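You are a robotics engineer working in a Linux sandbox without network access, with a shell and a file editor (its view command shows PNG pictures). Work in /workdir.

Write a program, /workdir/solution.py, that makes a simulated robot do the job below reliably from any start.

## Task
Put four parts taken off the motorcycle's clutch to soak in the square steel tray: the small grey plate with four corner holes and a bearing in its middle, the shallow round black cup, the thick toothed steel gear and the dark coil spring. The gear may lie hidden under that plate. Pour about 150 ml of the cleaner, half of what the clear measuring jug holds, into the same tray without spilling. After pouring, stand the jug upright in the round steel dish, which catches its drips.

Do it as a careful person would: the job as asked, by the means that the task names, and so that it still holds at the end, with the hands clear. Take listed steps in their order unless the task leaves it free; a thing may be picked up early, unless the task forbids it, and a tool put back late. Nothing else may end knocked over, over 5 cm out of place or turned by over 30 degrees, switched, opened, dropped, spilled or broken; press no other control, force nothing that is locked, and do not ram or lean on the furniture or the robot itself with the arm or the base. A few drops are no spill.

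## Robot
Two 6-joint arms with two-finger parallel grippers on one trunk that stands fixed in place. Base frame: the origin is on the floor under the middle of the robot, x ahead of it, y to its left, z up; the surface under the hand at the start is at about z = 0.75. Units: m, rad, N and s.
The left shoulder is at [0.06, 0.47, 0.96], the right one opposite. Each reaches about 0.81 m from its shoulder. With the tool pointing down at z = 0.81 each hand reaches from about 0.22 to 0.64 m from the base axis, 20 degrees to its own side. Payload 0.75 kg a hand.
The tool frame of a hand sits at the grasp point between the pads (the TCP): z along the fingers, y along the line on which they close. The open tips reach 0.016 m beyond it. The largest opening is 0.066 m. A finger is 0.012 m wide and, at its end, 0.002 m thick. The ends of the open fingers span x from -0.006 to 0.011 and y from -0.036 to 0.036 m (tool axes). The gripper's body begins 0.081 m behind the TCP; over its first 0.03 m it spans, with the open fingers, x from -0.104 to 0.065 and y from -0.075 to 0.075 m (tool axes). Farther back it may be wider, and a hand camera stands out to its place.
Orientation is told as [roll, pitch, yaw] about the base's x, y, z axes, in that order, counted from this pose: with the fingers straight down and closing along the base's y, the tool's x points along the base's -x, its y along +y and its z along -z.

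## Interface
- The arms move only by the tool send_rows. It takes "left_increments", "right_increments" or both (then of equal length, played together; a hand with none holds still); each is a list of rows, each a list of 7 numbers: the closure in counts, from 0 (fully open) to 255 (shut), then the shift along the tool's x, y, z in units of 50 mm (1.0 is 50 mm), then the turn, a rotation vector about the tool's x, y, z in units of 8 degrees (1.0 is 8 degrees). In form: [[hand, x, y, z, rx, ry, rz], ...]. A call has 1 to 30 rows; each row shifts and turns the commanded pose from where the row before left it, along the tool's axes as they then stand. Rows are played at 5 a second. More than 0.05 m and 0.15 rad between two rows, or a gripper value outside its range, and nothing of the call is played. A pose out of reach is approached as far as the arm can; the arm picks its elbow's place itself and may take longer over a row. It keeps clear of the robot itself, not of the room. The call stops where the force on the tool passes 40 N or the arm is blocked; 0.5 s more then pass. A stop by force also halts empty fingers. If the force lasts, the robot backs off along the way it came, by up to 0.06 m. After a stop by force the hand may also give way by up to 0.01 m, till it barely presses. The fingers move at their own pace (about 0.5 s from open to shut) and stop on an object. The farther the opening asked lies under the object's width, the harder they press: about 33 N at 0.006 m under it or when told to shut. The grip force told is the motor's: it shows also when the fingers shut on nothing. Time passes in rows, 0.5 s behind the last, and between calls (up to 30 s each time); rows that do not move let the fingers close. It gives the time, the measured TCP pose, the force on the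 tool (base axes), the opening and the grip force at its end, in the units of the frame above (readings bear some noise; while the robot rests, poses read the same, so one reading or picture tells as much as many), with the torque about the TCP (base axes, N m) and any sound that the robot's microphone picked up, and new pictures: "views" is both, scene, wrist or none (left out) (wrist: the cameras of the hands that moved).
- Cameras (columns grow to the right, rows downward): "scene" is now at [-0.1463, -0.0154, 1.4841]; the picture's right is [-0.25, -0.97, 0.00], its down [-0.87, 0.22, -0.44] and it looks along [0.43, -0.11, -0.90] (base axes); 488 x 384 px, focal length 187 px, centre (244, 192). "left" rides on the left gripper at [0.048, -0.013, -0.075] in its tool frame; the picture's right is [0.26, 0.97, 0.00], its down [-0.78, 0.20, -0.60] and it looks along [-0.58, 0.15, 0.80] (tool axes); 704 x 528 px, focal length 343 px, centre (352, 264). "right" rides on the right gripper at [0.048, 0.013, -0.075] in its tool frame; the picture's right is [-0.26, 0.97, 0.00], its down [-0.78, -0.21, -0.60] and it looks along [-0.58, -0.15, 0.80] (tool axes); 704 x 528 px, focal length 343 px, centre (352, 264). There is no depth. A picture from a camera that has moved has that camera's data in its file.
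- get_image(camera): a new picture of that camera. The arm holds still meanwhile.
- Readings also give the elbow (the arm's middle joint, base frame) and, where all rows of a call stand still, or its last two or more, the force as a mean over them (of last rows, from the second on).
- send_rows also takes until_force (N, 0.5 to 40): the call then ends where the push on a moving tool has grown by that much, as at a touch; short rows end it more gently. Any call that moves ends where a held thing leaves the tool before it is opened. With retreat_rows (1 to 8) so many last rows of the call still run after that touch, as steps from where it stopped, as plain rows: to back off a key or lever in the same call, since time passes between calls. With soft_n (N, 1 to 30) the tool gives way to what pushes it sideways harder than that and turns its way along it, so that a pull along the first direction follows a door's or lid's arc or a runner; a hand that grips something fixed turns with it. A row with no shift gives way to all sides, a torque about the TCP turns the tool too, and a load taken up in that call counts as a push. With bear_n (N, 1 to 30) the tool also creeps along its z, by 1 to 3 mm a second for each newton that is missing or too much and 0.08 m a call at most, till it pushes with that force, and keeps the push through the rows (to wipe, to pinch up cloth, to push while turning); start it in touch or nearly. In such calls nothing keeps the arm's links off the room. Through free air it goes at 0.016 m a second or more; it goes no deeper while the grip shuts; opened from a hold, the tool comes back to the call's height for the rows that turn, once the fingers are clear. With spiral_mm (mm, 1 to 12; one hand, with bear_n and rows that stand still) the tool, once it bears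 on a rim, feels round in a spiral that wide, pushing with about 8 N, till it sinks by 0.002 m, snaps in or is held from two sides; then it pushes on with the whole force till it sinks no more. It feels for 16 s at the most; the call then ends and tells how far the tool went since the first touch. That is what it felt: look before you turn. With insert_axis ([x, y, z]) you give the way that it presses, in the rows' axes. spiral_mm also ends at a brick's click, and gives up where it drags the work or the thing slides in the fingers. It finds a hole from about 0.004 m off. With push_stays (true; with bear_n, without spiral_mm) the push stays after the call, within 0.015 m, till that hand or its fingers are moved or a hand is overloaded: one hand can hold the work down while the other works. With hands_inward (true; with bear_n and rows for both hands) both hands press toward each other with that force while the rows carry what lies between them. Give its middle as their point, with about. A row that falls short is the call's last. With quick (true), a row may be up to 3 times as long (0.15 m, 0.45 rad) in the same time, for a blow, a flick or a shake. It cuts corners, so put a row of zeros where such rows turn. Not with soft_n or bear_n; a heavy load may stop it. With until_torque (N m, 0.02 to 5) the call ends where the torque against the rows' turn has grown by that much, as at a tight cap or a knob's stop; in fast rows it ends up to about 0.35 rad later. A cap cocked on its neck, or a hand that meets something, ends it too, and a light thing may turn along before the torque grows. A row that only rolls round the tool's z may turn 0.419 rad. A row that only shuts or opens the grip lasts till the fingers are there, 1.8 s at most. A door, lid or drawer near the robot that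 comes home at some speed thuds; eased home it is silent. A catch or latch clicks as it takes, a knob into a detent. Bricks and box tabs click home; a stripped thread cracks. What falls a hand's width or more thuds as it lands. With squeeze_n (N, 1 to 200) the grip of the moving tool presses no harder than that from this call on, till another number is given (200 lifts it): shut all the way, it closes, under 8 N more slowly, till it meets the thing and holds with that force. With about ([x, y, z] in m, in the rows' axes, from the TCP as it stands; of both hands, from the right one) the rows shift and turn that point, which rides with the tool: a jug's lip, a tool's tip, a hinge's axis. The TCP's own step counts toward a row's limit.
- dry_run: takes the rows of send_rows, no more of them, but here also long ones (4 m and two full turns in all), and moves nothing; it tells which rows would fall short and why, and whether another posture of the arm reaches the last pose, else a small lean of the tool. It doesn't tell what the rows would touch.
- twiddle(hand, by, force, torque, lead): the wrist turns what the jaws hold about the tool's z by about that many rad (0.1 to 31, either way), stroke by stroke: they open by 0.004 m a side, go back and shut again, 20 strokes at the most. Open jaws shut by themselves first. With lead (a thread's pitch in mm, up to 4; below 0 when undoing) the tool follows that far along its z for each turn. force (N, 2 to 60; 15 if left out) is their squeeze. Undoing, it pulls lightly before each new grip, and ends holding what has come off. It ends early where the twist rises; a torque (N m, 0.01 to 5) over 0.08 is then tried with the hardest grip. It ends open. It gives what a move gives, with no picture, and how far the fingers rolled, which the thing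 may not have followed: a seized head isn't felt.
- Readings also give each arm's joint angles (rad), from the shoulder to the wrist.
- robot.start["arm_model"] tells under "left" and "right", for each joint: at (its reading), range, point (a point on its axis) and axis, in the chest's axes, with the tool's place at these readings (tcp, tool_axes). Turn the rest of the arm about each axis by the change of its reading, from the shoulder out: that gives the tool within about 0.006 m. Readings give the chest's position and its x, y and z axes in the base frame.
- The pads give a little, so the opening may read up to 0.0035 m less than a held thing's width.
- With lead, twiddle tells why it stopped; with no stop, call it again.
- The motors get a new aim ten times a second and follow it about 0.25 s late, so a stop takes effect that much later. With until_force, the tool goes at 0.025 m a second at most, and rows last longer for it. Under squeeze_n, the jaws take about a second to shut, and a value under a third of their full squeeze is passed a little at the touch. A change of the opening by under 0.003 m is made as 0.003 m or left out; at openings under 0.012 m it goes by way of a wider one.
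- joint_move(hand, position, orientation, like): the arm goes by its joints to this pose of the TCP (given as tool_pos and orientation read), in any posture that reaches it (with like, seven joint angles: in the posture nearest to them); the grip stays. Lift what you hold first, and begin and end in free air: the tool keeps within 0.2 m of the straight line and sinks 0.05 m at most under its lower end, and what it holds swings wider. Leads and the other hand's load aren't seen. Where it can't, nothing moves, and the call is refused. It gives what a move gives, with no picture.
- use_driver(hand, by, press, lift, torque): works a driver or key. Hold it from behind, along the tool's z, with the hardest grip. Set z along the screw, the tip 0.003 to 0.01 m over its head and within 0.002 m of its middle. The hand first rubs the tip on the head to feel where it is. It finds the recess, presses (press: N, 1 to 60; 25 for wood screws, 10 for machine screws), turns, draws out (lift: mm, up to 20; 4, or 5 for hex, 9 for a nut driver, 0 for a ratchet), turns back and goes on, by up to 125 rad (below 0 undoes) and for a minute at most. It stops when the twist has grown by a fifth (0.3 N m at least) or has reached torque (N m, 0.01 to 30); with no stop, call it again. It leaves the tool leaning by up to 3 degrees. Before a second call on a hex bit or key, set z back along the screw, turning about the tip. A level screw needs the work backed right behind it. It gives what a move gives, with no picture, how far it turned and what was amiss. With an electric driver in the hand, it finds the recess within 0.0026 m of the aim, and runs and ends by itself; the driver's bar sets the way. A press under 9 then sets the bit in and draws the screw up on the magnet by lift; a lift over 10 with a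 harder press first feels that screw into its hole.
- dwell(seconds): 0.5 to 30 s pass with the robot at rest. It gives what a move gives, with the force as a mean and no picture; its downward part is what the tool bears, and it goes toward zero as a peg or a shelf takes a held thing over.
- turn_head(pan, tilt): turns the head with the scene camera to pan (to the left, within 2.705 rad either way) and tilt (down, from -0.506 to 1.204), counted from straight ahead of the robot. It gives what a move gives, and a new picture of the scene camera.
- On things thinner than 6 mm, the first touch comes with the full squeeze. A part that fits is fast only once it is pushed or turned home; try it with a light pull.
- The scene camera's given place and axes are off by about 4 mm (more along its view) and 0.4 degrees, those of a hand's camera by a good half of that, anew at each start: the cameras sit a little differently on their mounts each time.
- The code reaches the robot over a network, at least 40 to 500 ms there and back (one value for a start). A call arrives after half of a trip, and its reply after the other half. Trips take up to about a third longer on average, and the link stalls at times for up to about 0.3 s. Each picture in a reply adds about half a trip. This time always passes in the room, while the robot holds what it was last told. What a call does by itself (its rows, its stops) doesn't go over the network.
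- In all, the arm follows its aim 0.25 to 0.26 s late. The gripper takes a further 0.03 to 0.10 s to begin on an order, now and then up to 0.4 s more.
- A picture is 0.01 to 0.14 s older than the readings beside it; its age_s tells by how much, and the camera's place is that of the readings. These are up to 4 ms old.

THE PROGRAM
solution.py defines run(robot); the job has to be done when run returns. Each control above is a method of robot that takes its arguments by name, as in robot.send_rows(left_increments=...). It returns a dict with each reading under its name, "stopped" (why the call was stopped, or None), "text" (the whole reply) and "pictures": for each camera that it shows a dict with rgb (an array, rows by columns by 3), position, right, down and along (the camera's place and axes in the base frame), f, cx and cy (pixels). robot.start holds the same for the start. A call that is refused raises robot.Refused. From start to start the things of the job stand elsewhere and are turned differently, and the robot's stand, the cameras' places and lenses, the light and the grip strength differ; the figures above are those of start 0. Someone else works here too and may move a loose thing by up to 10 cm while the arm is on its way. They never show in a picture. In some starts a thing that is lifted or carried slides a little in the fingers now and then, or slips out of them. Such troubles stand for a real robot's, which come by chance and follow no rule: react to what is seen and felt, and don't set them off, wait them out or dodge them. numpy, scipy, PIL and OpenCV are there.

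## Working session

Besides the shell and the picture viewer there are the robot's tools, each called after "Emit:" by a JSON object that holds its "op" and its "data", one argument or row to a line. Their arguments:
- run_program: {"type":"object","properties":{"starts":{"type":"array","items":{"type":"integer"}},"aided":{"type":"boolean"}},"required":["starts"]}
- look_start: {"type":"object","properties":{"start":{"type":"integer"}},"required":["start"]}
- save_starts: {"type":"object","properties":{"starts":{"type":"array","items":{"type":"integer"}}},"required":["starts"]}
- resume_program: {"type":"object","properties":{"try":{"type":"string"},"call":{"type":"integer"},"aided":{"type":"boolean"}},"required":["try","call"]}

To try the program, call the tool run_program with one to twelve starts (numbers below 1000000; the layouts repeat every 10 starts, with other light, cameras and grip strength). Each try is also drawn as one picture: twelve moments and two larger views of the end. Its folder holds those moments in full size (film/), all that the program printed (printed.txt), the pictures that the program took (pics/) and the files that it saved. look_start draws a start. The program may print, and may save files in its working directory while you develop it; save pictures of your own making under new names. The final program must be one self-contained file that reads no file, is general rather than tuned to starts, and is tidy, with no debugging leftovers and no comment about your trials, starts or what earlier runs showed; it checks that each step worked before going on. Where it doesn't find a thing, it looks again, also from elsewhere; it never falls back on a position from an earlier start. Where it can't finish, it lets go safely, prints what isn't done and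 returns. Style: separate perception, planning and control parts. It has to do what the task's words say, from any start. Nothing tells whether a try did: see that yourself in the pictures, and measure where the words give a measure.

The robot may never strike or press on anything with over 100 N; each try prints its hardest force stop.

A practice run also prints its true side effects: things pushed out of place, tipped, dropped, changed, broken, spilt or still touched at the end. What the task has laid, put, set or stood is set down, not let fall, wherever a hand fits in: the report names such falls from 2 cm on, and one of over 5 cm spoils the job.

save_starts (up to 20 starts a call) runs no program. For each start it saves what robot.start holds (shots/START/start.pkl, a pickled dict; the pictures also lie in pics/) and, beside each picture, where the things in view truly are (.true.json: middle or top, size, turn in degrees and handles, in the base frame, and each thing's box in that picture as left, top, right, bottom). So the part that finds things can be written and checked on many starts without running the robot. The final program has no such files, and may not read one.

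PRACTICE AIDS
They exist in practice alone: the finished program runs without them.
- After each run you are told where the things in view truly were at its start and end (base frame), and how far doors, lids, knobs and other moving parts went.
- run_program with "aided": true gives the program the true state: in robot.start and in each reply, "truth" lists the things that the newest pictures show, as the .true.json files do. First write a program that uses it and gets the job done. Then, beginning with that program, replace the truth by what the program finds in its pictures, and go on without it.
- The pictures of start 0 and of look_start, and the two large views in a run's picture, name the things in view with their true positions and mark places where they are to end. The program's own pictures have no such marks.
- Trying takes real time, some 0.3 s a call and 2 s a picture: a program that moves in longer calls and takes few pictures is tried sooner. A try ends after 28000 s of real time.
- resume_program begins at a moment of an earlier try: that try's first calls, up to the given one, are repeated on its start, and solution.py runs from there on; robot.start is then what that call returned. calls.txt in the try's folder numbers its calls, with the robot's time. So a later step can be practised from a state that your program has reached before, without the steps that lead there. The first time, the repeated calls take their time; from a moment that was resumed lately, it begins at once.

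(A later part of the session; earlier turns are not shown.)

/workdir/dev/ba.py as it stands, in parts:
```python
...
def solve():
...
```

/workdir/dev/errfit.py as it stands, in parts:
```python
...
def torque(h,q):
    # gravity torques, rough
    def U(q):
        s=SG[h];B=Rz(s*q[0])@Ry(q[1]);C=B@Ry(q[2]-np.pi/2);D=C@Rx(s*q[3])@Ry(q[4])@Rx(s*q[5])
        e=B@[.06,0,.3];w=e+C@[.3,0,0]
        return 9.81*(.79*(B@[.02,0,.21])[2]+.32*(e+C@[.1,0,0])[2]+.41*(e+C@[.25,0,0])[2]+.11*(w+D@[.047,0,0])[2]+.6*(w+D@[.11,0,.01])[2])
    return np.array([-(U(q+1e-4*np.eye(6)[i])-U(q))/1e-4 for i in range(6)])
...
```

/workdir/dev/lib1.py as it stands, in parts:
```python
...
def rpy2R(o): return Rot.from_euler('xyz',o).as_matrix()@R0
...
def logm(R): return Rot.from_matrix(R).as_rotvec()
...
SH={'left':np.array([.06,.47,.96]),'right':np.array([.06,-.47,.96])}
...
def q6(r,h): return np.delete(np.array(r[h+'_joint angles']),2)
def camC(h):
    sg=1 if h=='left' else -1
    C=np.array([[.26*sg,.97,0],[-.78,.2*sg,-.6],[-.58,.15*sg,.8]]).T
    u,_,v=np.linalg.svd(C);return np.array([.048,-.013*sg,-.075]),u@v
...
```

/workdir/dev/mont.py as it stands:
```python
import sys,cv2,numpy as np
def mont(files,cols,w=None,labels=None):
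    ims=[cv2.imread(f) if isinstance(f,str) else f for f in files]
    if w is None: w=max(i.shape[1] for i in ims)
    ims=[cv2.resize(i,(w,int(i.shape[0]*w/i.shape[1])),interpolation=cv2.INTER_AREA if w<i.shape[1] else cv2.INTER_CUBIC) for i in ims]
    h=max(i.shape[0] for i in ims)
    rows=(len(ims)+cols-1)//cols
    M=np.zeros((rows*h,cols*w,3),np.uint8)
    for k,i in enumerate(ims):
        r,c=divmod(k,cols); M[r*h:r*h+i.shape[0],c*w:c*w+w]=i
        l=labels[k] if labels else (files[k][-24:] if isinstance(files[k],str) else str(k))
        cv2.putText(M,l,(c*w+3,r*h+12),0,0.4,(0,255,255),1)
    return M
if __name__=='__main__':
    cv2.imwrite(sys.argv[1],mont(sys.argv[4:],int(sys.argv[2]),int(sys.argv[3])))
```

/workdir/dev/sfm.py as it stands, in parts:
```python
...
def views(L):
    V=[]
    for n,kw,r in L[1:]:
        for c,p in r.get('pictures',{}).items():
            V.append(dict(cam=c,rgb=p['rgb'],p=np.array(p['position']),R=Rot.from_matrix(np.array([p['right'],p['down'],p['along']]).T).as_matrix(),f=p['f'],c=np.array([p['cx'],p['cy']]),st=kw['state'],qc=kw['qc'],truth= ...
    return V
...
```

View /workdir/out/m.png

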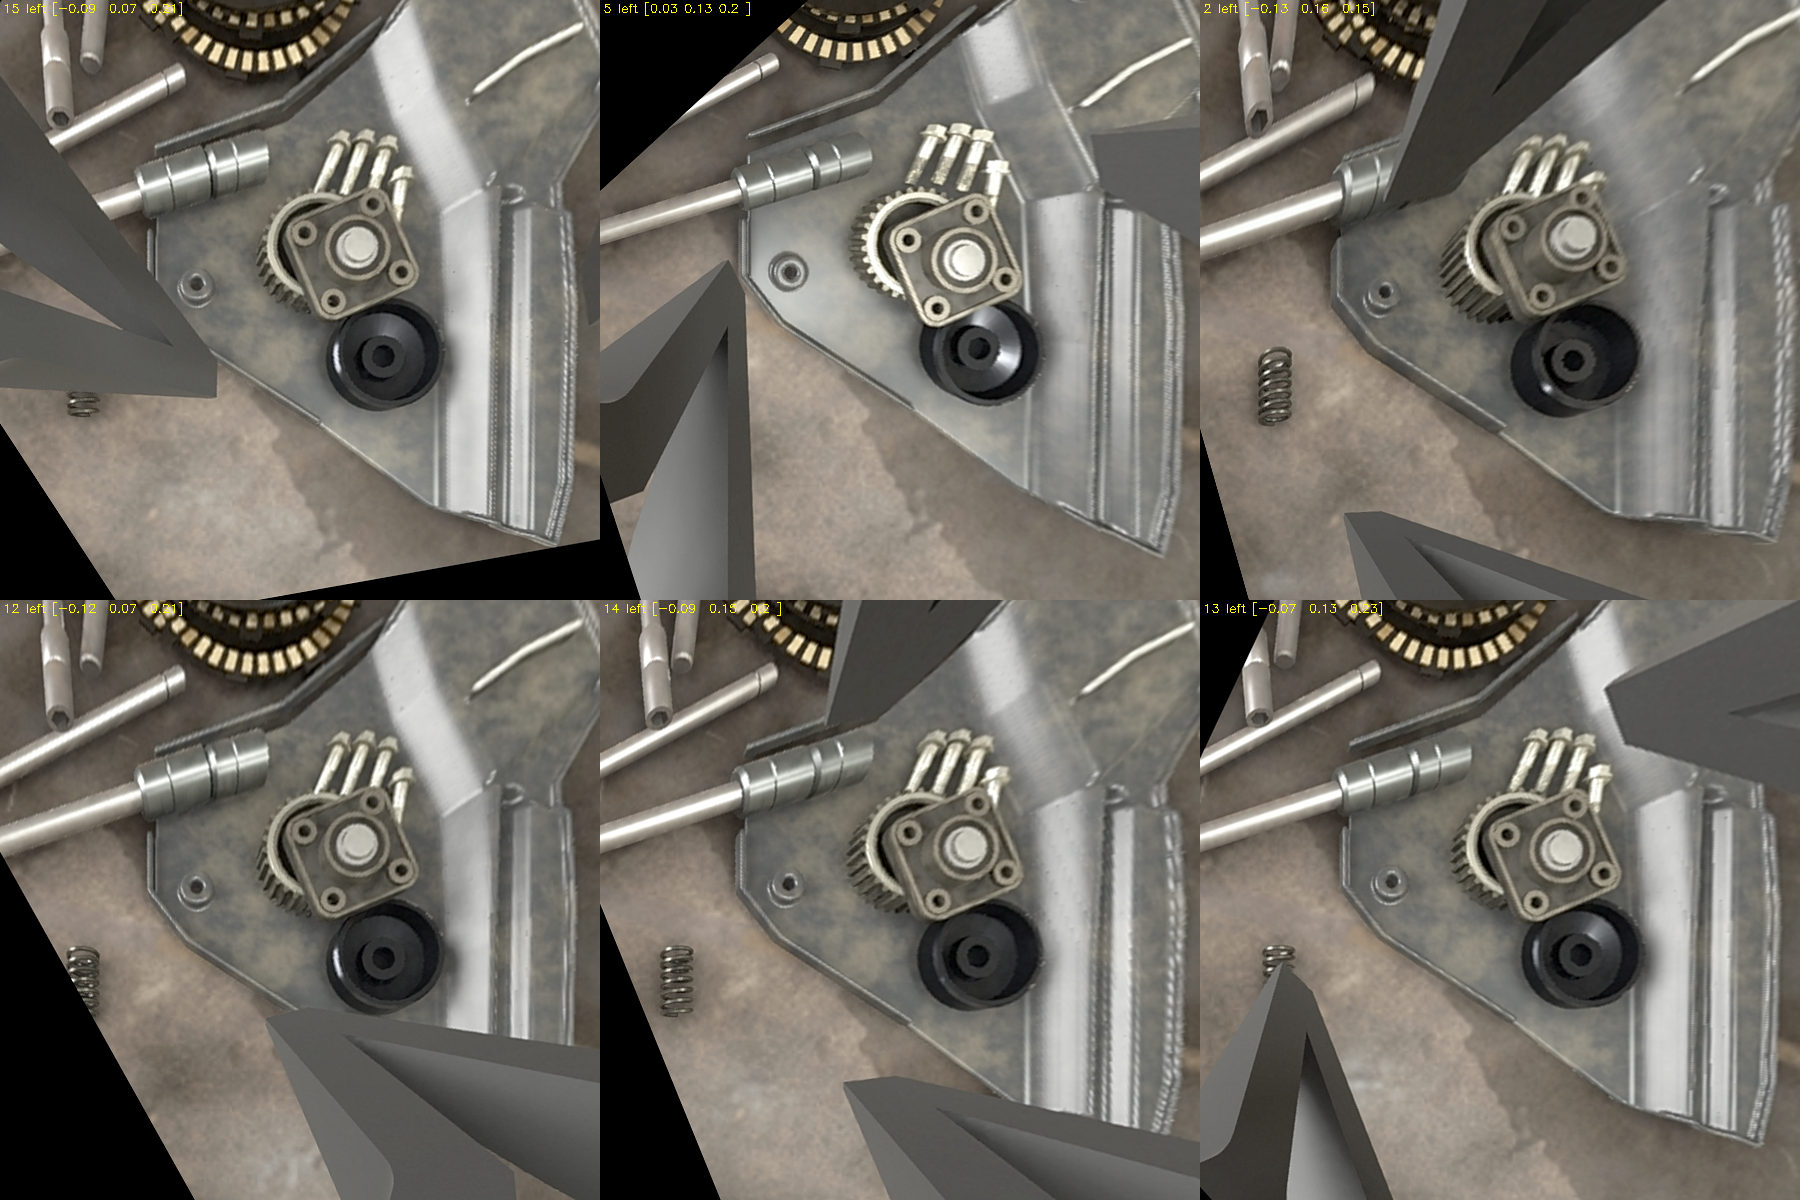

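```bash
cd /workdir; cat > dev/t1.py <<'E'
import sys,pickle,glob,json;sys.path.insert(0,'dev')
from errfit import *
for s in range(0,20,2):
    r=pickle.load(open(f'shots/{s}/start.pkl','rb'));o=[]
    for h in SH:
        p=r['pictures'][h];t=np.array(r[h+'_tool_pos']);R=rpy2R(r[h+'_orientation'])
        C=R.T@np.array([p['right'],p['down'],p['along']]).T
        o+=[np.round(R.T@(p['position']-t),4),np.degrees(logm(C@camC(h)[1].T)).round(1),round(p['f']),p['cx'],p['rgb'].shape[:2],t.round(2),q6(r,h)[3:].round(1)]
    print(s,*o)
print(r['pictures']['left']['position'],r['pictures']['left']['right'],r['pictures']['left'].keys())
for run in ['005_start0','005_start2']:
  L=pickle.load(open(f'runs/{run}/log.pkl','rb'))
  for h in SH:
    D=[];prev=None
    for n,kw,r in L[1:]:
        if n=='send_rows' and h+'_increments' in kw and not r['stopped']:
            q=q6(r,h);qc=kw['qc'][h]
            if prev is not None: D.append((q-qc,qc-prev,torque(h,q)))
            prev=qc
    E,M,T=map(np.array,zip(*D))
    for j in range(6):
        o=[]
        for sg in (1,-1):
            m=(M[:,j]*sg>.06)&(np.abs(E).max(1)<.08)
            A=np.c_[np.ones(m.sum()),T[m,j]];x=np.linalg.lstsq(A,E[m,j]*1e3,rcond=1e-3)[0]
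            o+=[sg,m.sum(),x.round(1),(A@x-E[m,j]*1e3).std().round(1),'|']
        print(run,h,j,T[:,j].min().round(1),T[:,j].max().round(1),*o)
E
python dev/t1.py
```

```text
0 [ 0.0474 -0.0127 -0.0758] [ 0.2  0.1 -0. ] 343 352.0 (528, 704) [0.32 0.16 1.04] [0.  1.6 0.9] [ 0.047   0.014  -0.0752] [0.  0.1 0.2] 343 352.0 (528, 704) [ 0.34 -0.11  1.  ] [0.  1.5 0.9]
2 [ 0.0473 -0.013  -0.0756] [-0.   0.1 -0.2] 343 352.0 (528, 704) [0.4  0.26 1.05] [0.  1.6 0.5] [ 0.0465  0.0131 -0.0752] [-0.1  0.1  0.1] 343 352.0 (528, 704) [ 0.28 -0.08  1.05] [0.  1.7 1.1]
4 [ 0.0482 -0.0132 -0.0758] [ 0.1  0.2 -0. ] 343 352.0 (528, 704) [0.34 0.11 0.99] [0.  1.5 0.9] [ 0.0467  0.0115 -0.0752] [0.  0.2 0.2] 343 352.0 (528, 704) [ 0.32 -0.16  1.05] [0.  1.6 0.9]
6 [ 0.0477 -0.0124 -0.0759] [ 0.2  0.1 -0.1] 343 352.0 (528, 704) [0.31 0.18 1.11] [0.  1.8 0.9] [ 0.0488  0.0127 -0.0751] [-0.   0.1  0.1] 343 352.0 (528, 704) [ 0.28 -0.06  1.06] [0.  1.8 1.1]
8 [ 0.0481 -0.0126 -0.0754] [ 0.1  0.1 -0.2] 343 352.0 (528, 704) [0.3  0.18 1.11] [0.  1.8 0.9] [ 0.0479  0.0119 -0.0742] [-0.1  0.1  0. ] 343 352.0 (528, 704) [ 0.33 -0.13  1.03] [0.  1.6 0.9]
10 [ 0.0469 -0.0126 -0.0755] [ 0.   0.1 -0.2] 343 352.0 (528, 704) [0.3  0.18 1.08] [0.  1.7 0.9] [ 0.0468  0.0137 -0.0753] [-0.1  0.2  0.1] 343 352.0 (528, 704) [ 0.33 -0.13  1.04] [0.  1.6 0.9]
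12 [ 0.0476 -0.0122 -0.0755] [ 0.   0.1 -0. ] 343 352.0 (528, 704) [0.42 0.32 1.03] [0.  1.5 0.4] [ 0.0489  0.0131 -0.0753] [-0.1  0.1  0.2] 343 352.0 (528, 704) [ 0.35 -0.06  1.04] [0.  1.8 1. ]
14 [ 0.0474 -0.013  -0.0756] [ 0.1  0.1 -0. ] 343 352.0 (528, 704) [0.38 0.17 1.  ] [0.  1.5 0.7] [ 0.0462  0.0133 -0.0752] [-0.1  0.2  0.2] 343 352.0 (528, 704) [ 0.33 -0.12  1.05] [-0.   1.6  0.9]
16 [ 0.0483 -0.0126 -0.0759] [ 0.1  0.2 -0.1] 343 352.0 (528, 704) [0.31 0.17 1.1 ] [0.  1.8 0.9] [ 0.0481  0.0115 -0.0751] [-0.1  0.2  0.1] 343 352.0 (528, 704) [ 0.28 -0.06  1.06] [0.  1.7 1.1]
18 [ 0.048  -0.0128 -0.0756] [ 0.   0.1 -0.1] 343 352.0 (528, 704) [0.32 0.16 1.05] [0.  1.6 0.9] [ 0.0469  0.0116 -0.0753] [-0.   0.2  0.2] 343 352.0 (528, 704) [ 0.27 -0.11  1.08] [0.  1.7 1. ]
[0.2713 0.1418 1.1263] [-0.2538  0.9672  0.0114] dict_keys(['position', 'right', 'down', 'along', 'f', 'cx', 'cy', 'age_s', 'rgb'])
005_start0 left 0 -0.0 -0.0 1 8 [-4.8  0. ] 3.1 | -1 12 [-0.5  0. ] 4.3 |
005_start0 left 1 1.4 8.8 1 14 [-22.9   2.4] 3.6 | -1 13 [5.8 3.8] 3.9 |
005_start0 left 2 3.0 3.7 1 11 [-1.6 -2. ] 5.5 | -1 15 [ 47.1 -12.4] 8.2 |
005_start0 left 3 -0.4 0.5 1 13 [ -0.3 -30.4] 10.2 | -1 14 [  8.2 -22.4] 7.1 |
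005_start0 left 4 -0.3 0.5 1 15 [-2.9  2.4] 6.0 | -1 9 [7.9 4.7] 3.7 |
005_start0 left 5 -0.0 0.0 1 13 [ -9.4 -93.9] 10.6 | -1 16 [  3.  -33.4] 11.3 |
005_start0 right 0 -0.0 -0.0 1 11 [-4.9  0. ] 3.7 | -1 15 [1.3 0. ] 2.8 |
005_start0 right 1 2.3 8.5 1 13 [-21.3   1.9] 3.1 | -1 13 [1.  4.7] 3.9 |
005_start0 right 2 2.9 3.7 1 15 [-19.3   2.5] 4.8 | -1 15 [-49.6  16. ] 8.0 |
005_start0 right 3 -0.5 0.4 1 13 [ 1.6 -9.2] 7.5 | -1 14 [ 12.3 -27.1] 5.8 |
005_start0 right 4 -0.3 0.3 1 14 [ -1.8 -14.1] 4.6 | -1 11 [8.8 0.9] 4.0 |
005_start0 right 5 -0.0 0.0 1 14 [-7.9 22.9] 7.1 | -1 13 [   2.8 -108.4] 4.6 |
005_start2 left 0 -0.0 -0.0 1 8 [-2.2  0. ] 1.9 | -1 11 [3.6 0. ] 2.7 |
005_start2 left 1 2.2 8.6 1 11 [-17.8   1.5] 4.9 | -1 13 [-1.1  5. ] 3.1 |
005_start2 left 2 2.5 3.7 1 12 [-16.6   2. ] 4.9 | -1 13 [ 54.4 -13.9] 9.5 |
005_start2 left 3 -0.5 0.3 1 10 [-8.9 -9. ] 3.2 | -1 12 [  0.3 -11.1] 6.8 |
005_start2 left 4 -0.4 0.3 1 12 [-3.6  5.3] 5.2 | -1 10 [ 8.3 12.5] 3.5 |
005_start2 left 5 -0.0 0.0 1 13 [-5.4 46. ] 6.2 | -1 11 [  9.2 161. ] 7.6 |
005_start2 right 0 -0.0 -0.0 1 14 [-4.8  0. ] 2.0 | -1 13 [-1.5  0. ] 4.7 |
005_start2 right 1 2.3 7.9 1 11 [-26.7   2.6] 4.5 | -1 16 [4.6 4.7] 4.1 |
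005_start2 right 2 2.9 3.8 1 15 [-38.5   8.4] 4.7 | -1 13 [-5.7  3.6] 5.4 |
005_start2 right 3 -0.5 0.4 1 12 [ 1.4 -4.2] 5.3 | -1 13 [10.  -0.8] 5.8 |
005_start2 right 4 -0.2 0.4 1 13 [-1.9  9.8] 5.7 | -1 11 [ 5.1 -1.6] 4.5 |
005_start2 right 5 -0.0 0.0 1 15 [-12.4 134.4] 4.4 | -1 14 [   0.8 -130.1] 7.7 |
```

```bash
mkdir -p /workdir/dev/src; cd /workdir/dev/src
cat > 00_head.py <<'E'
"""Put four clutch parts into the steel tray, pour 150 ml of cleaner over them, stand the jug in the dish.

The file has five parts: geometry, kinematics, perception, planning and control. Lengths are in
metres and angles in radians, in the robot's base frame unless a name says otherwise.
"""
import itertools
from dataclasses import dataclass, replace

import cv2
import numpy as np
from scipy.optimize import least_squares
from scipy.spatial.transform import Rotation

# ======================================================================================
# Geometry: frames, and the dimensions of the robot and of the things of the job
# ======================================================================================

UP = np.array([0.0, 0.0, 1.0])
FLOOR = 0.75                    # the surface that the things lie on
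CLUTTER_TOP = 0.795             # tools and parts that lie about stay below this
DECK_FRONT, DECK_TOP = 0.18, 0.835
WORK_AREA = (0.19, 0.78, -0.48, 0.46)   # x from, x to, y from, y to


def turn(axis, angle):
    """Rotation matrices about x (0), y (1) or z (2) for any array of angles."""
    angle = np.asarray(angle, float)
    i, j = (axis + 1) % 3, (axis + 2) % 3
    matrix = np.zeros(angle.shape + (3, 3))
    matrix[..., axis, axis] = 1
    matrix[..., i, i] = matrix[..., j, j] = np.cos(angle)
    matrix[..., j, i] = np.sin(angle)
    matrix[..., i, j] = -np.sin(angle)
    return matrix


def rotation(vector):
    return Rotation.from_rotvec(vector).as_matrix()


def rotation_vector(matrix):
    return Rotation.from_matrix(matrix).as_rotvec()


def transposed(matrix):
    return np.swapaxes(matrix, -1, -2)


def apply(matrix, vector):
    return np.einsum('...ij,...j->...i', matrix, vector)


def norm(vector):
    return np.linalg.norm(vector, axis=-1)


def unit(vector):
    return vector / np.maximum(norm(vector), 1e-9)[..., None]


def wrap(angle):
    return (angle + np.pi) % (2 * np.pi) - np.pi


def bearing(vector):
    return np.arctan2(vector[..., 1], vector[..., 0])


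def along(heading):
    """Level unit vectors that point in these headings."""
    return np.stack([np.cos(heading), np.sin(heading), np.zeros_like(heading)], -1)


def at_height(point, z):
    return np.array([point[0], point[1], z])


def combinations(*ranges):
    """One flat array for each range, running through all their combinations."""
    return [grid.ravel() for grid in np.meshgrid(*ranges, indexing='ij')]


@dataclass
class Pose:
    """A frame, or an array of frames: origin and axes (as columns)."""
    point: np.ndarray
    axes: np.ndarray

    def __matmul__(self, other):
        return Pose(self.point + apply(self.axes, other.point), self.axes @ other.axes)

    def __getitem__(self, index):
        return Pose(self.point[index], self.axes[index])

    def inverse(self):
        return Pose(-apply(transposed(self.axes), self.point), transposed(self.axes))

    def shifted(self, shift):
        return Pose(self.point + shift, self.axes)

    def backed_off(self, distance):
        return self.shifted(-np.asarray(distance)[..., None] * self.axes[..., 2])

    def carry(self, points):
        """Points given in this frame, in the outer frame."""
        return self.point[..., None, :] + points @ transposed(self.axes)

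    def towards(self, other, fractions):
        """Frames on the straight way to another one."""
        fractions = np.asarray(fractions)[:, None]
        spin = rotation_vector(self.axes.T @ other.axes)
        return Pose(self.point + fractions * (other.point - self.point), self.axes @ rotation(fractions * spin))

    def heading(self):
        return bearing(self.axes[..., 0])

    def tilt(self):
        return np.arccos(np.clip(self.axes[..., 2, 2], -1, 1))


def standing(point, heading=0.0):
    return Pose(np.asarray(point, float), turn(2, heading))


E
cat > 10_kin.py <<'E'
# ======================================================================================
# Kinematics
# ======================================================================================

SHOULDER = {'left': np.array([0.06, 0.47, 0.96]), 'right': np.array([0.06, -0.47, 0.96])}
MIRROR = {'left': np.array([-1, 1, 1, -1, 1, -1]), 'right': np.ones(6)}
UPPER_ARM, FOREARM, HAND_LENGTH = np.array([0.06, 0.0, 0.3]), 0.3, 0.2
JOINT_LOW = np.array([-3.054, -1.815, 0.035, -3.054, -1.83, -3.054])
JOINT_HIGH = np.array([3.054, 1.2217, 3.107, 3.054, 2.199, 3.054])
FINGERS_DOWN = np.diag([-1.0, 1.0, -1.0])
WRIST_TO_TOOL = turn(1, np.pi / 2)
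FULL_OPENING = 0.066


def tool_axes(heading, lean, spin=0.0):
    """Axes of a hand that points down, leans its fingers towards a heading and spins about them."""
    return turn(2, heading) @ turn(1, -np.asarray(lean)) @ FINGERS_DOWN @ turn(2, spin)


def arm_links(side, joints):
    """Elbow, wrist and tool pose for any array of joint vectors."""
    q = np.moveaxis(joints * MIRROR[side], -1, 0)
    upper = turn(2, q[0]) @ turn(1, q[1])
    lower = upper @ turn(1, q[2] - np.pi / 2)
    hand = lower @ turn(0, q[3]) @ turn(1, q[4]) @ turn(0, q[5])
    elbow = SHOULDER[side] + upper @ UPPER_ARM
    wrist = elbow + FOREARM * lower[..., 0]
    return elbow, wrist, Pose(wrist + HAND_LENGTH * hand[..., 0], hand @ WRIST_TO_TOOL)


def tool_pose(side, joints):
    return arm_links(side, joints)[2]


def solve_joints(side, tool, bend=1):
    """Joint vectors for tool poses, with the wrist bent to the given side; NaN out of reach."""
    wrist = tool.point - HAND_LENGTH * tool.axes[..., 2] - SHOULDER[side]
    span, upper, kink = norm(wrist), norm(UPPER_ARM), np.arctan2(UPPER_ARM[0], UPPER_ARM[2])
    with np.errstate(invalid='ignore'):
        at_shoulder = np.arccos((upper ** 2 + span ** 2 - FOREARM ** 2) / (2 * upper * span))
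        at_elbow = np.arccos((upper ** 2 + FOREARM ** 2 - span ** 2) / (2 * upper * FOREARM))
    base = bearing(wrist)
    shoulder = np.arctan2(norm(wrist[..., :2]), wrist[..., 2]) - at_shoulder - kink
    elbow = np.pi - at_elbow + kink
    rest = transposed(turn(2, base) @ turn(1, shoulder + elbow - np.pi / 2)) @ tool.axes @ WRIST_TO_TOOL.T
    return MIRROR[side] * np.stack([
        base, shoulder, elbow,
        np.arctan2(bend * rest[..., 1, 0], -bend * rest[..., 2, 0]),
        bend * np.arccos(np.clip(rest[..., 0, 0], -1, 1)),
        np.arctan2(bend * rest[..., 0, 1], bend * rest[..., 0, 2])], -1)


def bend_of(joints):
    return 1 if joints[4] > 0 else -1


def comfort(joints):
    """How far postures are from joint limits, a straight wrist and a straight elbow; bad below 0."""
    limits = np.minimum(joints - JOINT_LOW, JOINT_HIGH - joints).min(-1) - 0.07
    margin = np.minimum(limits, np.minimum(np.abs(joints[..., 4]) - 0.25, joints[..., 2] - 0.42))
    return np.nan_to_num(margin, nan=-1.0)


def read_tool(reply, side):
    axes = Rotation.from_euler('xyz', reply[side + '_orientation']).as_matrix() @ FINGERS_DOWN
    return Pose(np.array(reply[side + '_tool_pos']), axes)


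def read_joints(reply, side):
    """The six joint angles, taken from the tool's pose where that reads finer than they do."""
    coarse = np.delete(reply[side + '_joint angles'], 2)
    fine = solve_joints(side, read_tool(reply, side), bend_of(coarse))
    return fine if np.all(np.abs(fine - coarse) < 0.03) else coarse


def finger_points(opening):
    """Points on the edges of both wedge-shaped fingers, in the tool frame."""
    z = np.linspace(0.015, -0.06, 11)
    share = (0.015 - z) / 0.065
    sides = (-0.004 - 0.024 * share, 0.003 - 0.003 * share, 0.010 + 0.018 * share)
    faces = (opening / 2 + 0.005 * share, opening / 2 + 0.003 + 0.028 * share)
    finger = np.concatenate([np.stack([x, y, z], -1) for x in sides for y in faces])
    return np.stack([finger, finger * [1, -1, 1]])


def hand_spheres(opening):
    """Rows of x, y, z and radius that cover the hand, in the tool frame."""
    fingers = np.pad(finger_points(opening).reshape(-1, 3), ((0, 0), (0, 1)))
    rail = [(x, y, -0.096, 0.016) for x in (-0.016, 0.016) for y in np.linspace(-0.06, 0.06, 7)]
    lens = [(0.05, y, z, 0.013) for y in (-0.013, 0.013) for z in (-0.078, -0.096)]
    housing = [(x, 0, -0.108, 0.03) for x in (-0.055, -0.085)]
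    motor = [(0, 0, z, 0.042) for z in (-0.135, -0.165, -0.2)]
    return np.concatenate([fingers, rail, lens, housing, motor])


def arm_spheres(side, joints, opening=FULL_OPENING):
    """Centres and radii of spheres that cover the whole arm in these postures."""
    elbow, wrist, tool = arm_links(side, joints)
    hand = hand_spheres(opening)
    share = np.linspace(0, 1, 7)[:, None]
    upper = SHOULDER[side] + share * (elbow - SHOULDER[side])[..., None, :]
    lower = elbow[..., None, :] + share * (wrist - elbow)[..., None, :]
    return np.concatenate([tool.carry(hand[:, :3]), lower, upper], -2), np.r_[hand[:, 3], [0.04] * 14]


E
cat > 20_view.py <<'E'
# ======================================================================================
# Perception: pictures and the calibration of the arms
# ======================================================================================

class Camera:
    """A hand camera. Its mount and the arm's joint readings are corrected by calibration."""

    def __init__(self, side, start):
        picture = start['pictures'][side]
        self.side = side
        self.focal = picture['f']
        self.centre = np.array([picture['cx'], picture['cy']]) - 0.5
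        self.height, self.width = picture['rgb'].shape[:2]
        self.told_mount = read_tool(start, side).inverse() @ self.told_pose(picture)
        self.correction = np.zeros(12)     # six joint offsets, then the mount's shift and turn
        self.free = self._free_of_fingers()

    @staticmethod
    def told_pose(picture):
        axes = np.array([picture['right'], picture['down'], picture['along']]).T
        return Pose(np.array(picture['position']), Rotation.from_matrix(axes).as_matrix())

    @property
    def joint_offsets(self):
        return self.correction[:6]

    @property
    def mount(self):
        return Pose(self.correction[6:9], rotation(self.correction[9:])) @ self.told_mount

    def pose(self, joints_read):
        return tool_pose(self.side, joints_read + self.joint_offsets) @ self.mount

    def pixels(self, local):
        """Pixels of points in the camera's frame; points behind it land far outside."""
        depth = local[..., 2:]
        return np.where(depth > 0.005, local[..., :2] / np.maximum(depth, 0.005) * self.focal + self.centre, -1e4)

    def rays(self, pixels):
        flat = (pixels - self.centre) / self.focal
        return np.concatenate([flat, np.ones_like(flat[..., :1])], -1)

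    def _free_of_fingers(self):
        free = np.ones((self.height, self.width), np.uint8)
        for finger in finger_points(FULL_OPENING):
            local = self.told_mount.inverse().carry(finger)
            outline = cv2.convexHull(self.pixels(local[local[:, 2] > 0.006]).astype(np.int32))
            cv2.fillConvexPoly(free, outline, 0)
        return cv2.erode(free, np.ones((25, 25), np.uint8))


def sample(image, pixels):
    """Bilinear values of an image at any array of pixels; zero outside."""
    flat = pixels.reshape(-1, 2).astype(np.float32)
    padded = np.pad(flat, ((0, -len(flat) % 1024), (0, 0))).reshape(-1, 1024, 2)
    values = cv2.remap(image, padded, None, cv2.INTER_LINEAR)
    return values.reshape(-1, *image.shape[2:])[:len(flat)].reshape(pixels.shape[:-1] + image.shape[2:])


class View:
    """One picture of a hand camera, with what hides parts of it masked out."""

    def __init__(self, camera, picture, bend, hiding=None):
        self.camera = camera
        self.rgb = picture['rgb'].astype(np.float32) / 255
        self.grey = np.sqrt(self.rgb.mean(-1) + 0.002)
        self.joints = solve_joints(camera.side, camera.told_pose(picture) @ camera.told_mount.inverse(), bend)
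        self.free = camera.free.astype(np.float32)
        self.free[:3] = self.free[-3:] = self.free[:, :3] = self.free[:, -3:] = 0
        self.cache = {}
        if hiding is not None:
            self._mask_spheres(*hiding)

    @property
    def pose(self):
        return self.camera.pose(self.joints)

    def _mask_spheres(self, centres, radii):
        local = self.pose.inverse().carry(centres)
        for pixel, depth, radius in zip(self.camera.pixels(local), local[:, 2], radii):
            if depth > 0.04:
                size = int((radius + 0.005) * self.camera.focal / depth)
                cv2.circle(self.free, (int(pixel[0]), int(pixel[1])), size, 0, -1)

    def project(self, points):
        pose = self.pose
        return self.camera.pixels((points - pose.point) @ pose.axes)


class Grid:
    """A level raster over part of the work area, on which pictures are laid out as seen from above."""

    def __init__(self, area, step):
        self.step = step
        self.x, self.y = np.arange(area[0], area[1], step), np.arange(area[2], area[3], step)
        self.shape = len(self.x), len(self.y)

    def points(self, z):
        return np.stack(np.broadcast_arrays(self.x[:, None], self.y, z), -1)

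    def lay_out(self, view, image, z):
        """The image on the plane at height z, and for each cell a weight that falls with distance."""
        points = self.points(z)
        pixels = view.project(points).astype(np.float32)
        eye = view.pose.point
        sharpness = np.clip(0.3 ** 2 * np.abs(eye[2] - z) / norm(points - eye) ** 3, 0, 1.5)
        weight = (cv2.remap(view.free, pixels, None, cv2.INTER_LINEAR) > 0.99) * sharpness
        return cv2.remap(image, pixels, None, cv2.INTER_LINEAR), weight.astype(np.float32)


def floor_features(view):
    """Marks on the floor: their places on a common raster, their pixels and their descriptors."""
    grid = Grid((0.15, 0.95, -0.65, 0.65), 0.001)
    image, weight = grid.lay_out(view, view.grey, FLOOR)
    usable = cv2.erode((weight > 0.12).astype(np.uint8), np.ones((9, 9), np.uint8))
    marks, descriptors = cv2.SIFT_create(2500, contrastThreshold=0.008).detectAndCompute(
        np.clip(image * 255, 0, 255).astype(np.uint8), usable)
    cells = np.array([mark.pt for mark in marks]).reshape(-1, 2)
    places = np.c_[grid.x[0] + cells[:, 1] * grid.step, grid.y[0] + cells[:, 0] * grid.step, np.full(len(cells), FLOOR)]
    return cells, view.project(places), descriptors


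def match_floor(first, second):
    """Pixel pairs of the floor marks that two views share."""
    (cells_a, pixels_a, descriptors_a), (cells_b, pixels_b, descriptors_b) = first, second
    if min(len(cells_a), len(cells_b)) < 20:
        return None
    near = (np.abs(cells_a[:, :1] - cells_b[:, 0]) < 80) & (np.abs(cells_a[:, 1:] - cells_b[:, 1]) < 80)
    found = cv2.BFMatcher().knnMatch(descriptors_a, descriptors_b, 2, mask=near.astype(np.uint8))
    pairs = np.array([(two[0].queryIdx, two[0].trainIdx) for two in found
                      if len(two) == 2 and two[0].distance < min(0.75 * two[1].distance, 250)])
    if len(pairs) < 12:
        return None
    agree = cv2.findHomography(cells_a[pairs[:, 0]], cells_b[pairs[:, 1]], cv2.RANSAC, 1.5)[1]
    if agree is None or agree.sum() < 12:
        return None
    pairs = pairs[agree.ravel() > 0][::1 + int(agree.sum()) // 120]
    return pixels_a[pairs[:, 0]], pixels_b[pairs[:, 1]]


def calibrate(cameras, views):
    """Correct both arms so that all views agree on the floor's marks. Tells how many marks agree."""
    for view in views:
        if 'features' not in view.cache:
            view.cache['features'] = floor_features(view)
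    ends, rays = [], []
    for i, j in itertools.combinations(range(len(views)), 2):
        pair = match_floor(views[i].cache['features'], views[j].cache['features'])
        if pair is not None:
            ends += [(i, j)] * len(pair[0])
            rays.append(np.stack([views[i].camera.rays(pair[0]), views[j].camera.rays(pair[1])], 1))
    if not ends:
        return 0
    ends, rays = np.array(ends), np.concatenate(rays)
    spread = np.tile(np.r_[np.radians([0.5, 0.5, 0.7, 2, 2, 2]), [0.0025] * 3, np.radians([0.25] * 3)], len(cameras))

    def misfit(scaled):
        for camera, correction in zip(cameras, (scaled * spread).reshape(-1, 12)):
            camera.correction = correction
        poses = [view.pose for view in views]
        eyes = np.array([pose.point for pose in poses])[ends]
        sight = apply(np.array([pose.axes for pose in poses])[ends], rays)
        depth = (FLOOR - eyes[..., 2]) / np.minimum(sight[..., 2], -0.05)
        marks = eyes + sight * depth[..., None]
        return (marks[:, 0] - marks[:, 1])[:, :2] / depth.mean(1, keepdims=True) * cameras[0].focal

    scaled = np.concatenate([camera.correction for camera in cameras]) / spread
    for tolerance in (40, 20, 10, 5, 3, 2, 1.5, 1, 0.8, 0.7, 0.7, 0.7):
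        error = misfit(scaled)
        slopes = np.stack([(misfit(scaled + step) - error).ravel() / 1e-3 for step in np.eye(len(scaled)) * 1e-3], 1)
        weighted = slopes.T * np.repeat(0.3 / (1 + (norm(error) / tolerance) ** 2) ** 2, 2)
        scaled = scaled - np.linalg.solve(weighted @ slopes + np.eye(len(scaled)), weighted @ error.ravel() + scaled)
    agreeing = ends[norm(misfit(scaled)) < 1]
    support = np.bincount(agreeing.ravel(), minlength=len(views))
    return min(sum(count > 40 for count, view in zip(support, views) if view.camera is camera) for camera in cameras)


E
cd /workdir; cat > dev/build.sh <<'E'
#!/bin/bash
# build.sh [tail]  -> dev/sol.py (library) and solution.py
cd /workdir; cat dev/src/*.py > dev/sol.py
if [ -n "$1" ]; then cat dev/sol.py "$@" > solution.py; fi
E
chmod +x dev/build.sh; dev/build.sh; cat > dev/t2.py <<'E'
import sys,pickle;sys.path.insert(0,'dev')
from sol import *
from mont import mont
ims=[]
for s in (0,3,7):
  r=pickle.load(open(f'shots/{s}/start.pkl','rb'))
  for h in SHOULDER:
    c=Camera(h,r);v=View(c,r['pictures'][h],1);print(v.joints.round(3),r[h+'_joint angles'],read_joints(r,h).round(3))
    im=r['pictures'][h]['rgb'][...,::-1].copy();im[...,2]=np.where(v.free>0,im[...,2],im[...,2]//2+100);ims.append(im)
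cv2.imwrite('out/m.png',mont(ims,3,600))
E
python dev/t2.py
```

```text
[ 0.883  0.17   1.431 -0.002  1.553  0.883] [0.883, 0.171, 0.0, 1.431, 0.0, 1.553, 0.881] [ 0.883  0.17   1.431 -0.002  1.553  0.883]
[ 9.170e-01  3.460e-01  1.314e+00 -1.000e-03  1.494e+00  9.150e-01] [0.916, 0.349, 0.0, 1.311, 0.0, 1.496, 0.915] [ 9.170e-01  3.460e-01  1.314e+00 -1.000e-03  1.494e+00  9.150e-01]
[ 0.867  0.061  1.41  -0.002  1.68   0.866] [0.866, 0.063, 0.0, 1.408, 0.0, 1.681, 0.864] [ 0.867  0.061  1.41  -0.002  1.68   0.866]
[ 1.059e+00  3.190e-01  1.105e+00 -1.000e-03  1.729e+00  1.058e+00] [1.058, 0.319, 0.0, 1.105, 0.0, 1.728, 1.056] [ 1.059e+00  3.190e-01  1.105e+00 -1.000e-03  1.729e+00  1.058e+00]
[ 8.810e-01  1.590e-01  1.382e+00 -1.000e-03  1.609e+00  8.810e-01] [0.881, 0.161, 0.0, 1.381, 0.0, 1.609, 0.88] [ 8.810e-01  1.590e-01  1.382e+00 -1.000e-03  1.609e+00  8.810e-01]
[ 0.926  0.379  1.261 -0.002  1.512  0.924] [0.925, 0.38, 0.0, 1.26, -0.002, 1.513, 0.923] [ 0.926  0.379  1.261 -0.002  1.512  0.924]
```

View /workdir/out/m.png

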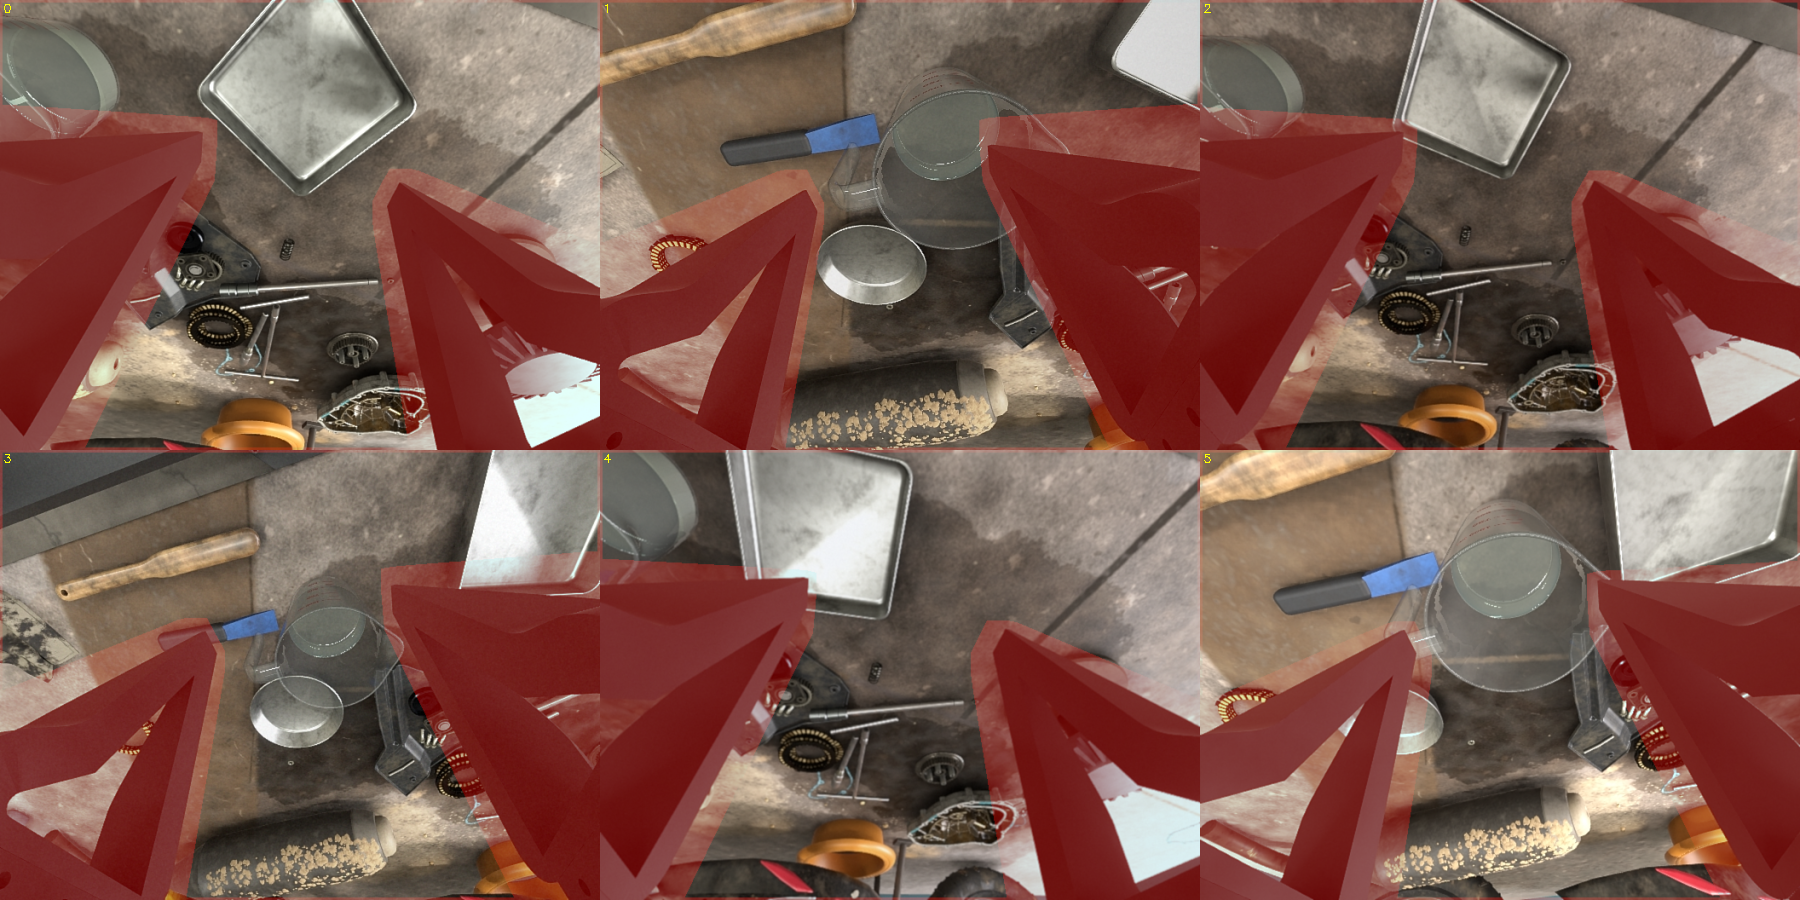

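```bash
cd /workdir; cat > dev/t3.py <<'E'
import sys,pickle;sys.path.insert(0,'dev')
import sol
from sol import *
np.set_printoptions(suppress=True,precision=4,linewidth=200)
for run in ('005_start0','005_start2'):
  L=pickle.load(open(f'runs/{run}/log.pkl','rb'))
  for h in SHOULDER:
    R=[r for n,kw,r in L if n=='send_rows' and h+'_increments' in kw]
    Q=np.array([np.delete(r[h+'_joint angles'],2) for r in R]);T=[read_tool(r,h) for r in R]
    P=np.array([t.point for t in T]);A=np.array([t.axes for t in T]);S0=SHOULDER[h].copy()
    def res(x):
        sol.SHOULDER[h]=S0+x[:3];sol.UPPER_ARM=np.array([.06+x[3],0,.3+x[4]]);sol.FOREARM=.3+x[5];sol.HAND_LENGTH=.2+x[6]
        t=tool_pose(h,Q+x[9:15]);return np.r_[(t.point+t.axes[...,0]*x[7]+t.axes[...,1]*x[8]-P).ravel(),.2*rotation_vector(transposed(t.axes)@A).ravel()]*1e3
    s=least_squares(res,np.zeros(15));print(res(np.zeros(15)).std(),s.fun.std(),s.x*1e3)
E
python dev/t3.py
```

```text
0.3569333516769749 0.25735564594748656 [ -0.2128  -0.0682  -0.0482  -9.7093   1.8144   0.0932  -0.2801  -0.0177  -0.0181  -0.4847  30.9258 -30.6886   0.3221  -0.1339  -0.0195]
0.3312329388715683 0.257132525506451 [ -0.0786  -0.0381   0.4337  -6.8266   1.0196   0.0424  -0.1437   0.0119  -0.0668  -0.1919  21.6975 -21.0327   0.3328  -0.8637   0.5107]
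0.3538557646234694 0.25894473276745417 [ -0.1554  -0.0657   0.1681 -12.0201   1.8991  -0.0237  -0.3648  -0.0394  -0.0071  -0.45    38.9658 -38.9049  -0.0218  -0.3792   0.3775]
0.33304309640587254 0.22788142206634018 [ -0.0986  -0.1385   0.162   17.7742  -4.1357  -0.2062  -0.1509  -0.0982   0.0566  -0.1313 -59.9946  59.8158  -0.0359  -0.1624   0.6122]
```

```bash
cd /workdir; sed -i 's/np.array(\[0.06, 0.0, 0.3\]), 0.3, 0.2/np.array([0.0596, 0.0, 0.3]), 0.3, 0.2/' dev/src/10_kin.py; dev/build.sh; cat > dev/design.py <<'E'
import sys,pickle;sys.path.insert(0,'dev')
from sol import *
np.set_printoptions(suppress=True,precision=2,linewidth=200)
r=pickle.load(open('shots/0/start.pkl','rb'));cam={h:Camera(h,r) for h in SHOULDER}
rng=np.random.default_rng(int(sys.argv[1]));N=60000
P=np.c_[rng.uniform(.2,.65,N),rng.uniform(-.02,.42,N),rng.uniform(.94,1.08,N)]
T=Pose(P,tool_axes(rng.uniform(-np.pi,np.pi,N),rng.uniform(0,.9,N),rng.uniform(-np.pi,np.pi,N)))
Q=solve_joints('left',T);ok=comfort(Q)>.15;Q=Q[ok]
c,rad=arm_spheres('left',Q);ok=((c[...,2]-rad)[:,:-7].min(1)>.945)&((tool_pose('left',Q)@cam['left'].mount).axes[:,2,2]<-.7)&(np.abs(Q[:,3])<1.5);Q=Q[ok][:900];print(len(Q))
G=Grid((.2,.78,-.48,.49),.04).points(FLOOR).reshape(-1,3)
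spread=np.r_[np.radians([.5,.5,.7,2,2,2]),[.0025]*3,np.radians([.25]*3)]
def info(h,q):
    C=cam[h];C.correction=np.zeros(12);p=C.pose(q);loc=p.inverse().carry(G);px=C.pixels(loc);d=norm(loc)
    vis=(sample(C.free.astype(np.float32),px)>.9);sh=.09*(p.point[2]-FLOOR)/d**3
    hi=(sample(C.free.astype(np.float32),C.pixels(p.inverse().carry(G+[0,0,.145])))>.9)
    J=np.zeros((len(G),2,24));o=0 if h=='left' else 12
    for k in range(12):
        C.correction=np.eye(12)[k]*spread*1e-3;p1=C.pose(q);s=loc@p1.axes.T;m=p1.point+s*((FLOOR-p1.point[2])/s[:,2])[:,None];J[:,:,o+k]=(m-G)[:,:2]/1e-3
    w=vis*(sh>.12)*np.clip(sh,0,1.2)/.0015**2
    return w.astype(np.float32),J.astype(np.float32),vis*np.clip(sh,0,1),hi*np.clip(sh,0,1)
I=[[info(h,q) for h in SHOULDER] for q in Q]
work=[('left',(.63,.07,.77),-.5,.65),('left',(.57,.2,.76),0,.4),('left',(.34,.15,.77),-.8,.4),('right',(.39,-.18,.85),0,1.25),('right',(.28,.06,.85),.2,1.2),('right',(.55,-.3,.85),.2,1.25)]
W=[]
for h,p,a,l in work:
    q=solve_joints(h,Pose(np.array(p),tool_axes(a,l)));J=np.zeros((3,24));o=0 if h=='left' else 12
    for k in range(6): J[:,o+k]=(tool_pose(h,q+np.eye(6)[k]*spread[k]*1e-3).point-tool_pose(h,q).point)/1e-3
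    W.append(J)
W=np.concatenate(W)
core=(G[:,0]<.7)&(np.abs(G[:,1])<.39);jugz=(G[:,0]<.5)&(np.abs(G[:,1])<.28)&(G[:,0]>.22)
def cost(S,show=False):
    L=[i for s in S for i in I[s]];w=np.array([l[0] for l in L]);J=np.array([l[1] for l in L]).astype(float)
    wJ=J*w[...,None,None];H=wJ.reshape(-1,24).T@J.reshape(-1,24);m=wJ.sum(0);H-=(m/(w.sum(0)+1e-6)[:,None,None]).reshape(-1,24).T@m.reshape(-1,24)
    C=np.linalg.inv(H+np.eye(24));e=np.sqrt(np.diag(W@C@W.T))*1e3
    cov=sum(l[2] for l in L);hi=sum(l[3] for l in L)
    if show: print(e.reshape(-1,3));print(cov.reshape(15,-1)[::2,::2]);print(hi.reshape(15,-1)[::2,::2])
    return np.sqrt((e**2).mean())+1.5*np.exp(-cov[core]/1.2).mean()+1.*np.exp(-hi[jugz]/1.2).mean()
S=list(rng.choice(len(Q),7))
for it in range(3):
    for k in range(len(S)):
        S[k]=min([S[k]]+list(rng.choice(len(Q),450)),key=lambda j:cost(S[:k]+[j]+S[k+1:]))
    print(cost(S))
cost(S,1);S.sort(key=lambda s:Q[s][5])
for s in S: print(Q[s].round(2).tolist(),tool_pose('left',Q[s]).point,(tool_pose('left',Q[s])@cam['left'].mount).axes[:,2])
E
OMP_NUM_THREADS=1 python dev/design.py 0
```

```text
900
0.5380451729258843
0.5300540556935047
0.5250159169117202
[[0.18 0.24 0.3 ]
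 [0.16 0.22 0.25]
 [0.18 0.17 0.18]
 [0.16 0.23 0.17]
 [0.23 0.16 0.23]
 [0.21 0.24 0.21]]
[[0.11 1.48 2.35 2.41 2.89 4.35 1.95 4.33 2.87 2.41 2.35 1.49 0.11]
 [1.13 1.38 2.16 3.03 3.6  6.33 4.7  5.8  3.59 3.02 2.16 1.38 1.  ]
 [1.06 0.66 2.27 3.72 4.24 4.72 5.6  4.72 4.09 3.71 2.26 0.66 1.07]
 [0.68 1.56 2.63 3.03 4.44 3.59 4.81 3.59 4.43 3.03 2.62 0.93 0.67]
 [0.99 1.43 2.23 2.41 3.22 2.86 3.37 2.86 3.22 2.4  2.22 1.43 0.98]
 [0.25 0.72 1.71 1.91 2.31 1.93 1.87 1.93 2.31 1.91 1.71 0.72 0.25]
 [0.07 0.09 0.74 1.05 0.8  1.34 1.35 1.34 0.8  1.05 0.74 0.09 0.07]
 [0.   0.   0.46 0.   0.19 0.45 0.5  0.45 0.2  0.   0.45 0.   0.  ]]
[[0.   0.3  0.2  0.61 1.92 1.73 1.09 1.19 1.92 0.61 0.2  0.3  0.  ]
 [0.11 1.01 2.14 1.5  3.1  4.4  3.05 4.4  3.1  1.5  2.14 1.01 0.11]
 [0.46 0.64 1.52 2.66 3.05 4.52 3.44 4.51 3.05 2.65 1.52 0.64 0.46]
 [0.21 0.6  2.17 3.03 2.93 4.06 4.81 4.72 2.92 3.03 2.16 0.6  0.21]
 [0.1  0.73 1.27 0.83 0.67 2.4  2.71 2.4  0.67 0.83 1.26 0.73 0.1 ]
 [0.   0.   0.56 0.   0.   0.62 0.43 0.62 0.   0.   0.55 0.   0.  ]
 [0.   0.   0.   0.   0.   0.15 0.32 0.15 0.   0.   0.   0.   0.  ]
 [0.   0.   0.   0.   0.   0.11 0.23 0.11 0.   0.   0.   0.   0.  ]]
[1.46, 0.35, 1.35, -0.88, 1.22, -2.79] [ 0.26 -0.02  1.05] [ 0.46  0.35 -0.82]
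[1.11, 0.57, 1.21, -0.73, 1.7, -1.86] [0.38 0.12 0.98] [-0.06  0.33 -0.94]
[1.26, 0.05, 1.79, -0.83, 0.71, -1.84] [0.3  0.04 1.05] [ 0.1  -0.36 -0.93]
[1.24, 0.8, 0.65, -0.27, 1.89, -0.45] [ 0.28 -0.    0.97] [ 0.27 -0.35 -0.9 ]
[0.57, 0.0, 1.92, 0.06, 1.5, 0.09] [0.29 0.3  0.97] [ 0.35 -0.04 -0.94]
[0.12, 0.43, 1.31, 0.76, 1.77, 0.75] [0.45 0.29 1.03] [-0.03 -0.22 -0.97]
[0.82, 0.26, 1.58, 0.72, 0.57, 2.21] [0.39 0.01 1.03] [-0.08 -0.3  -0.95]
```

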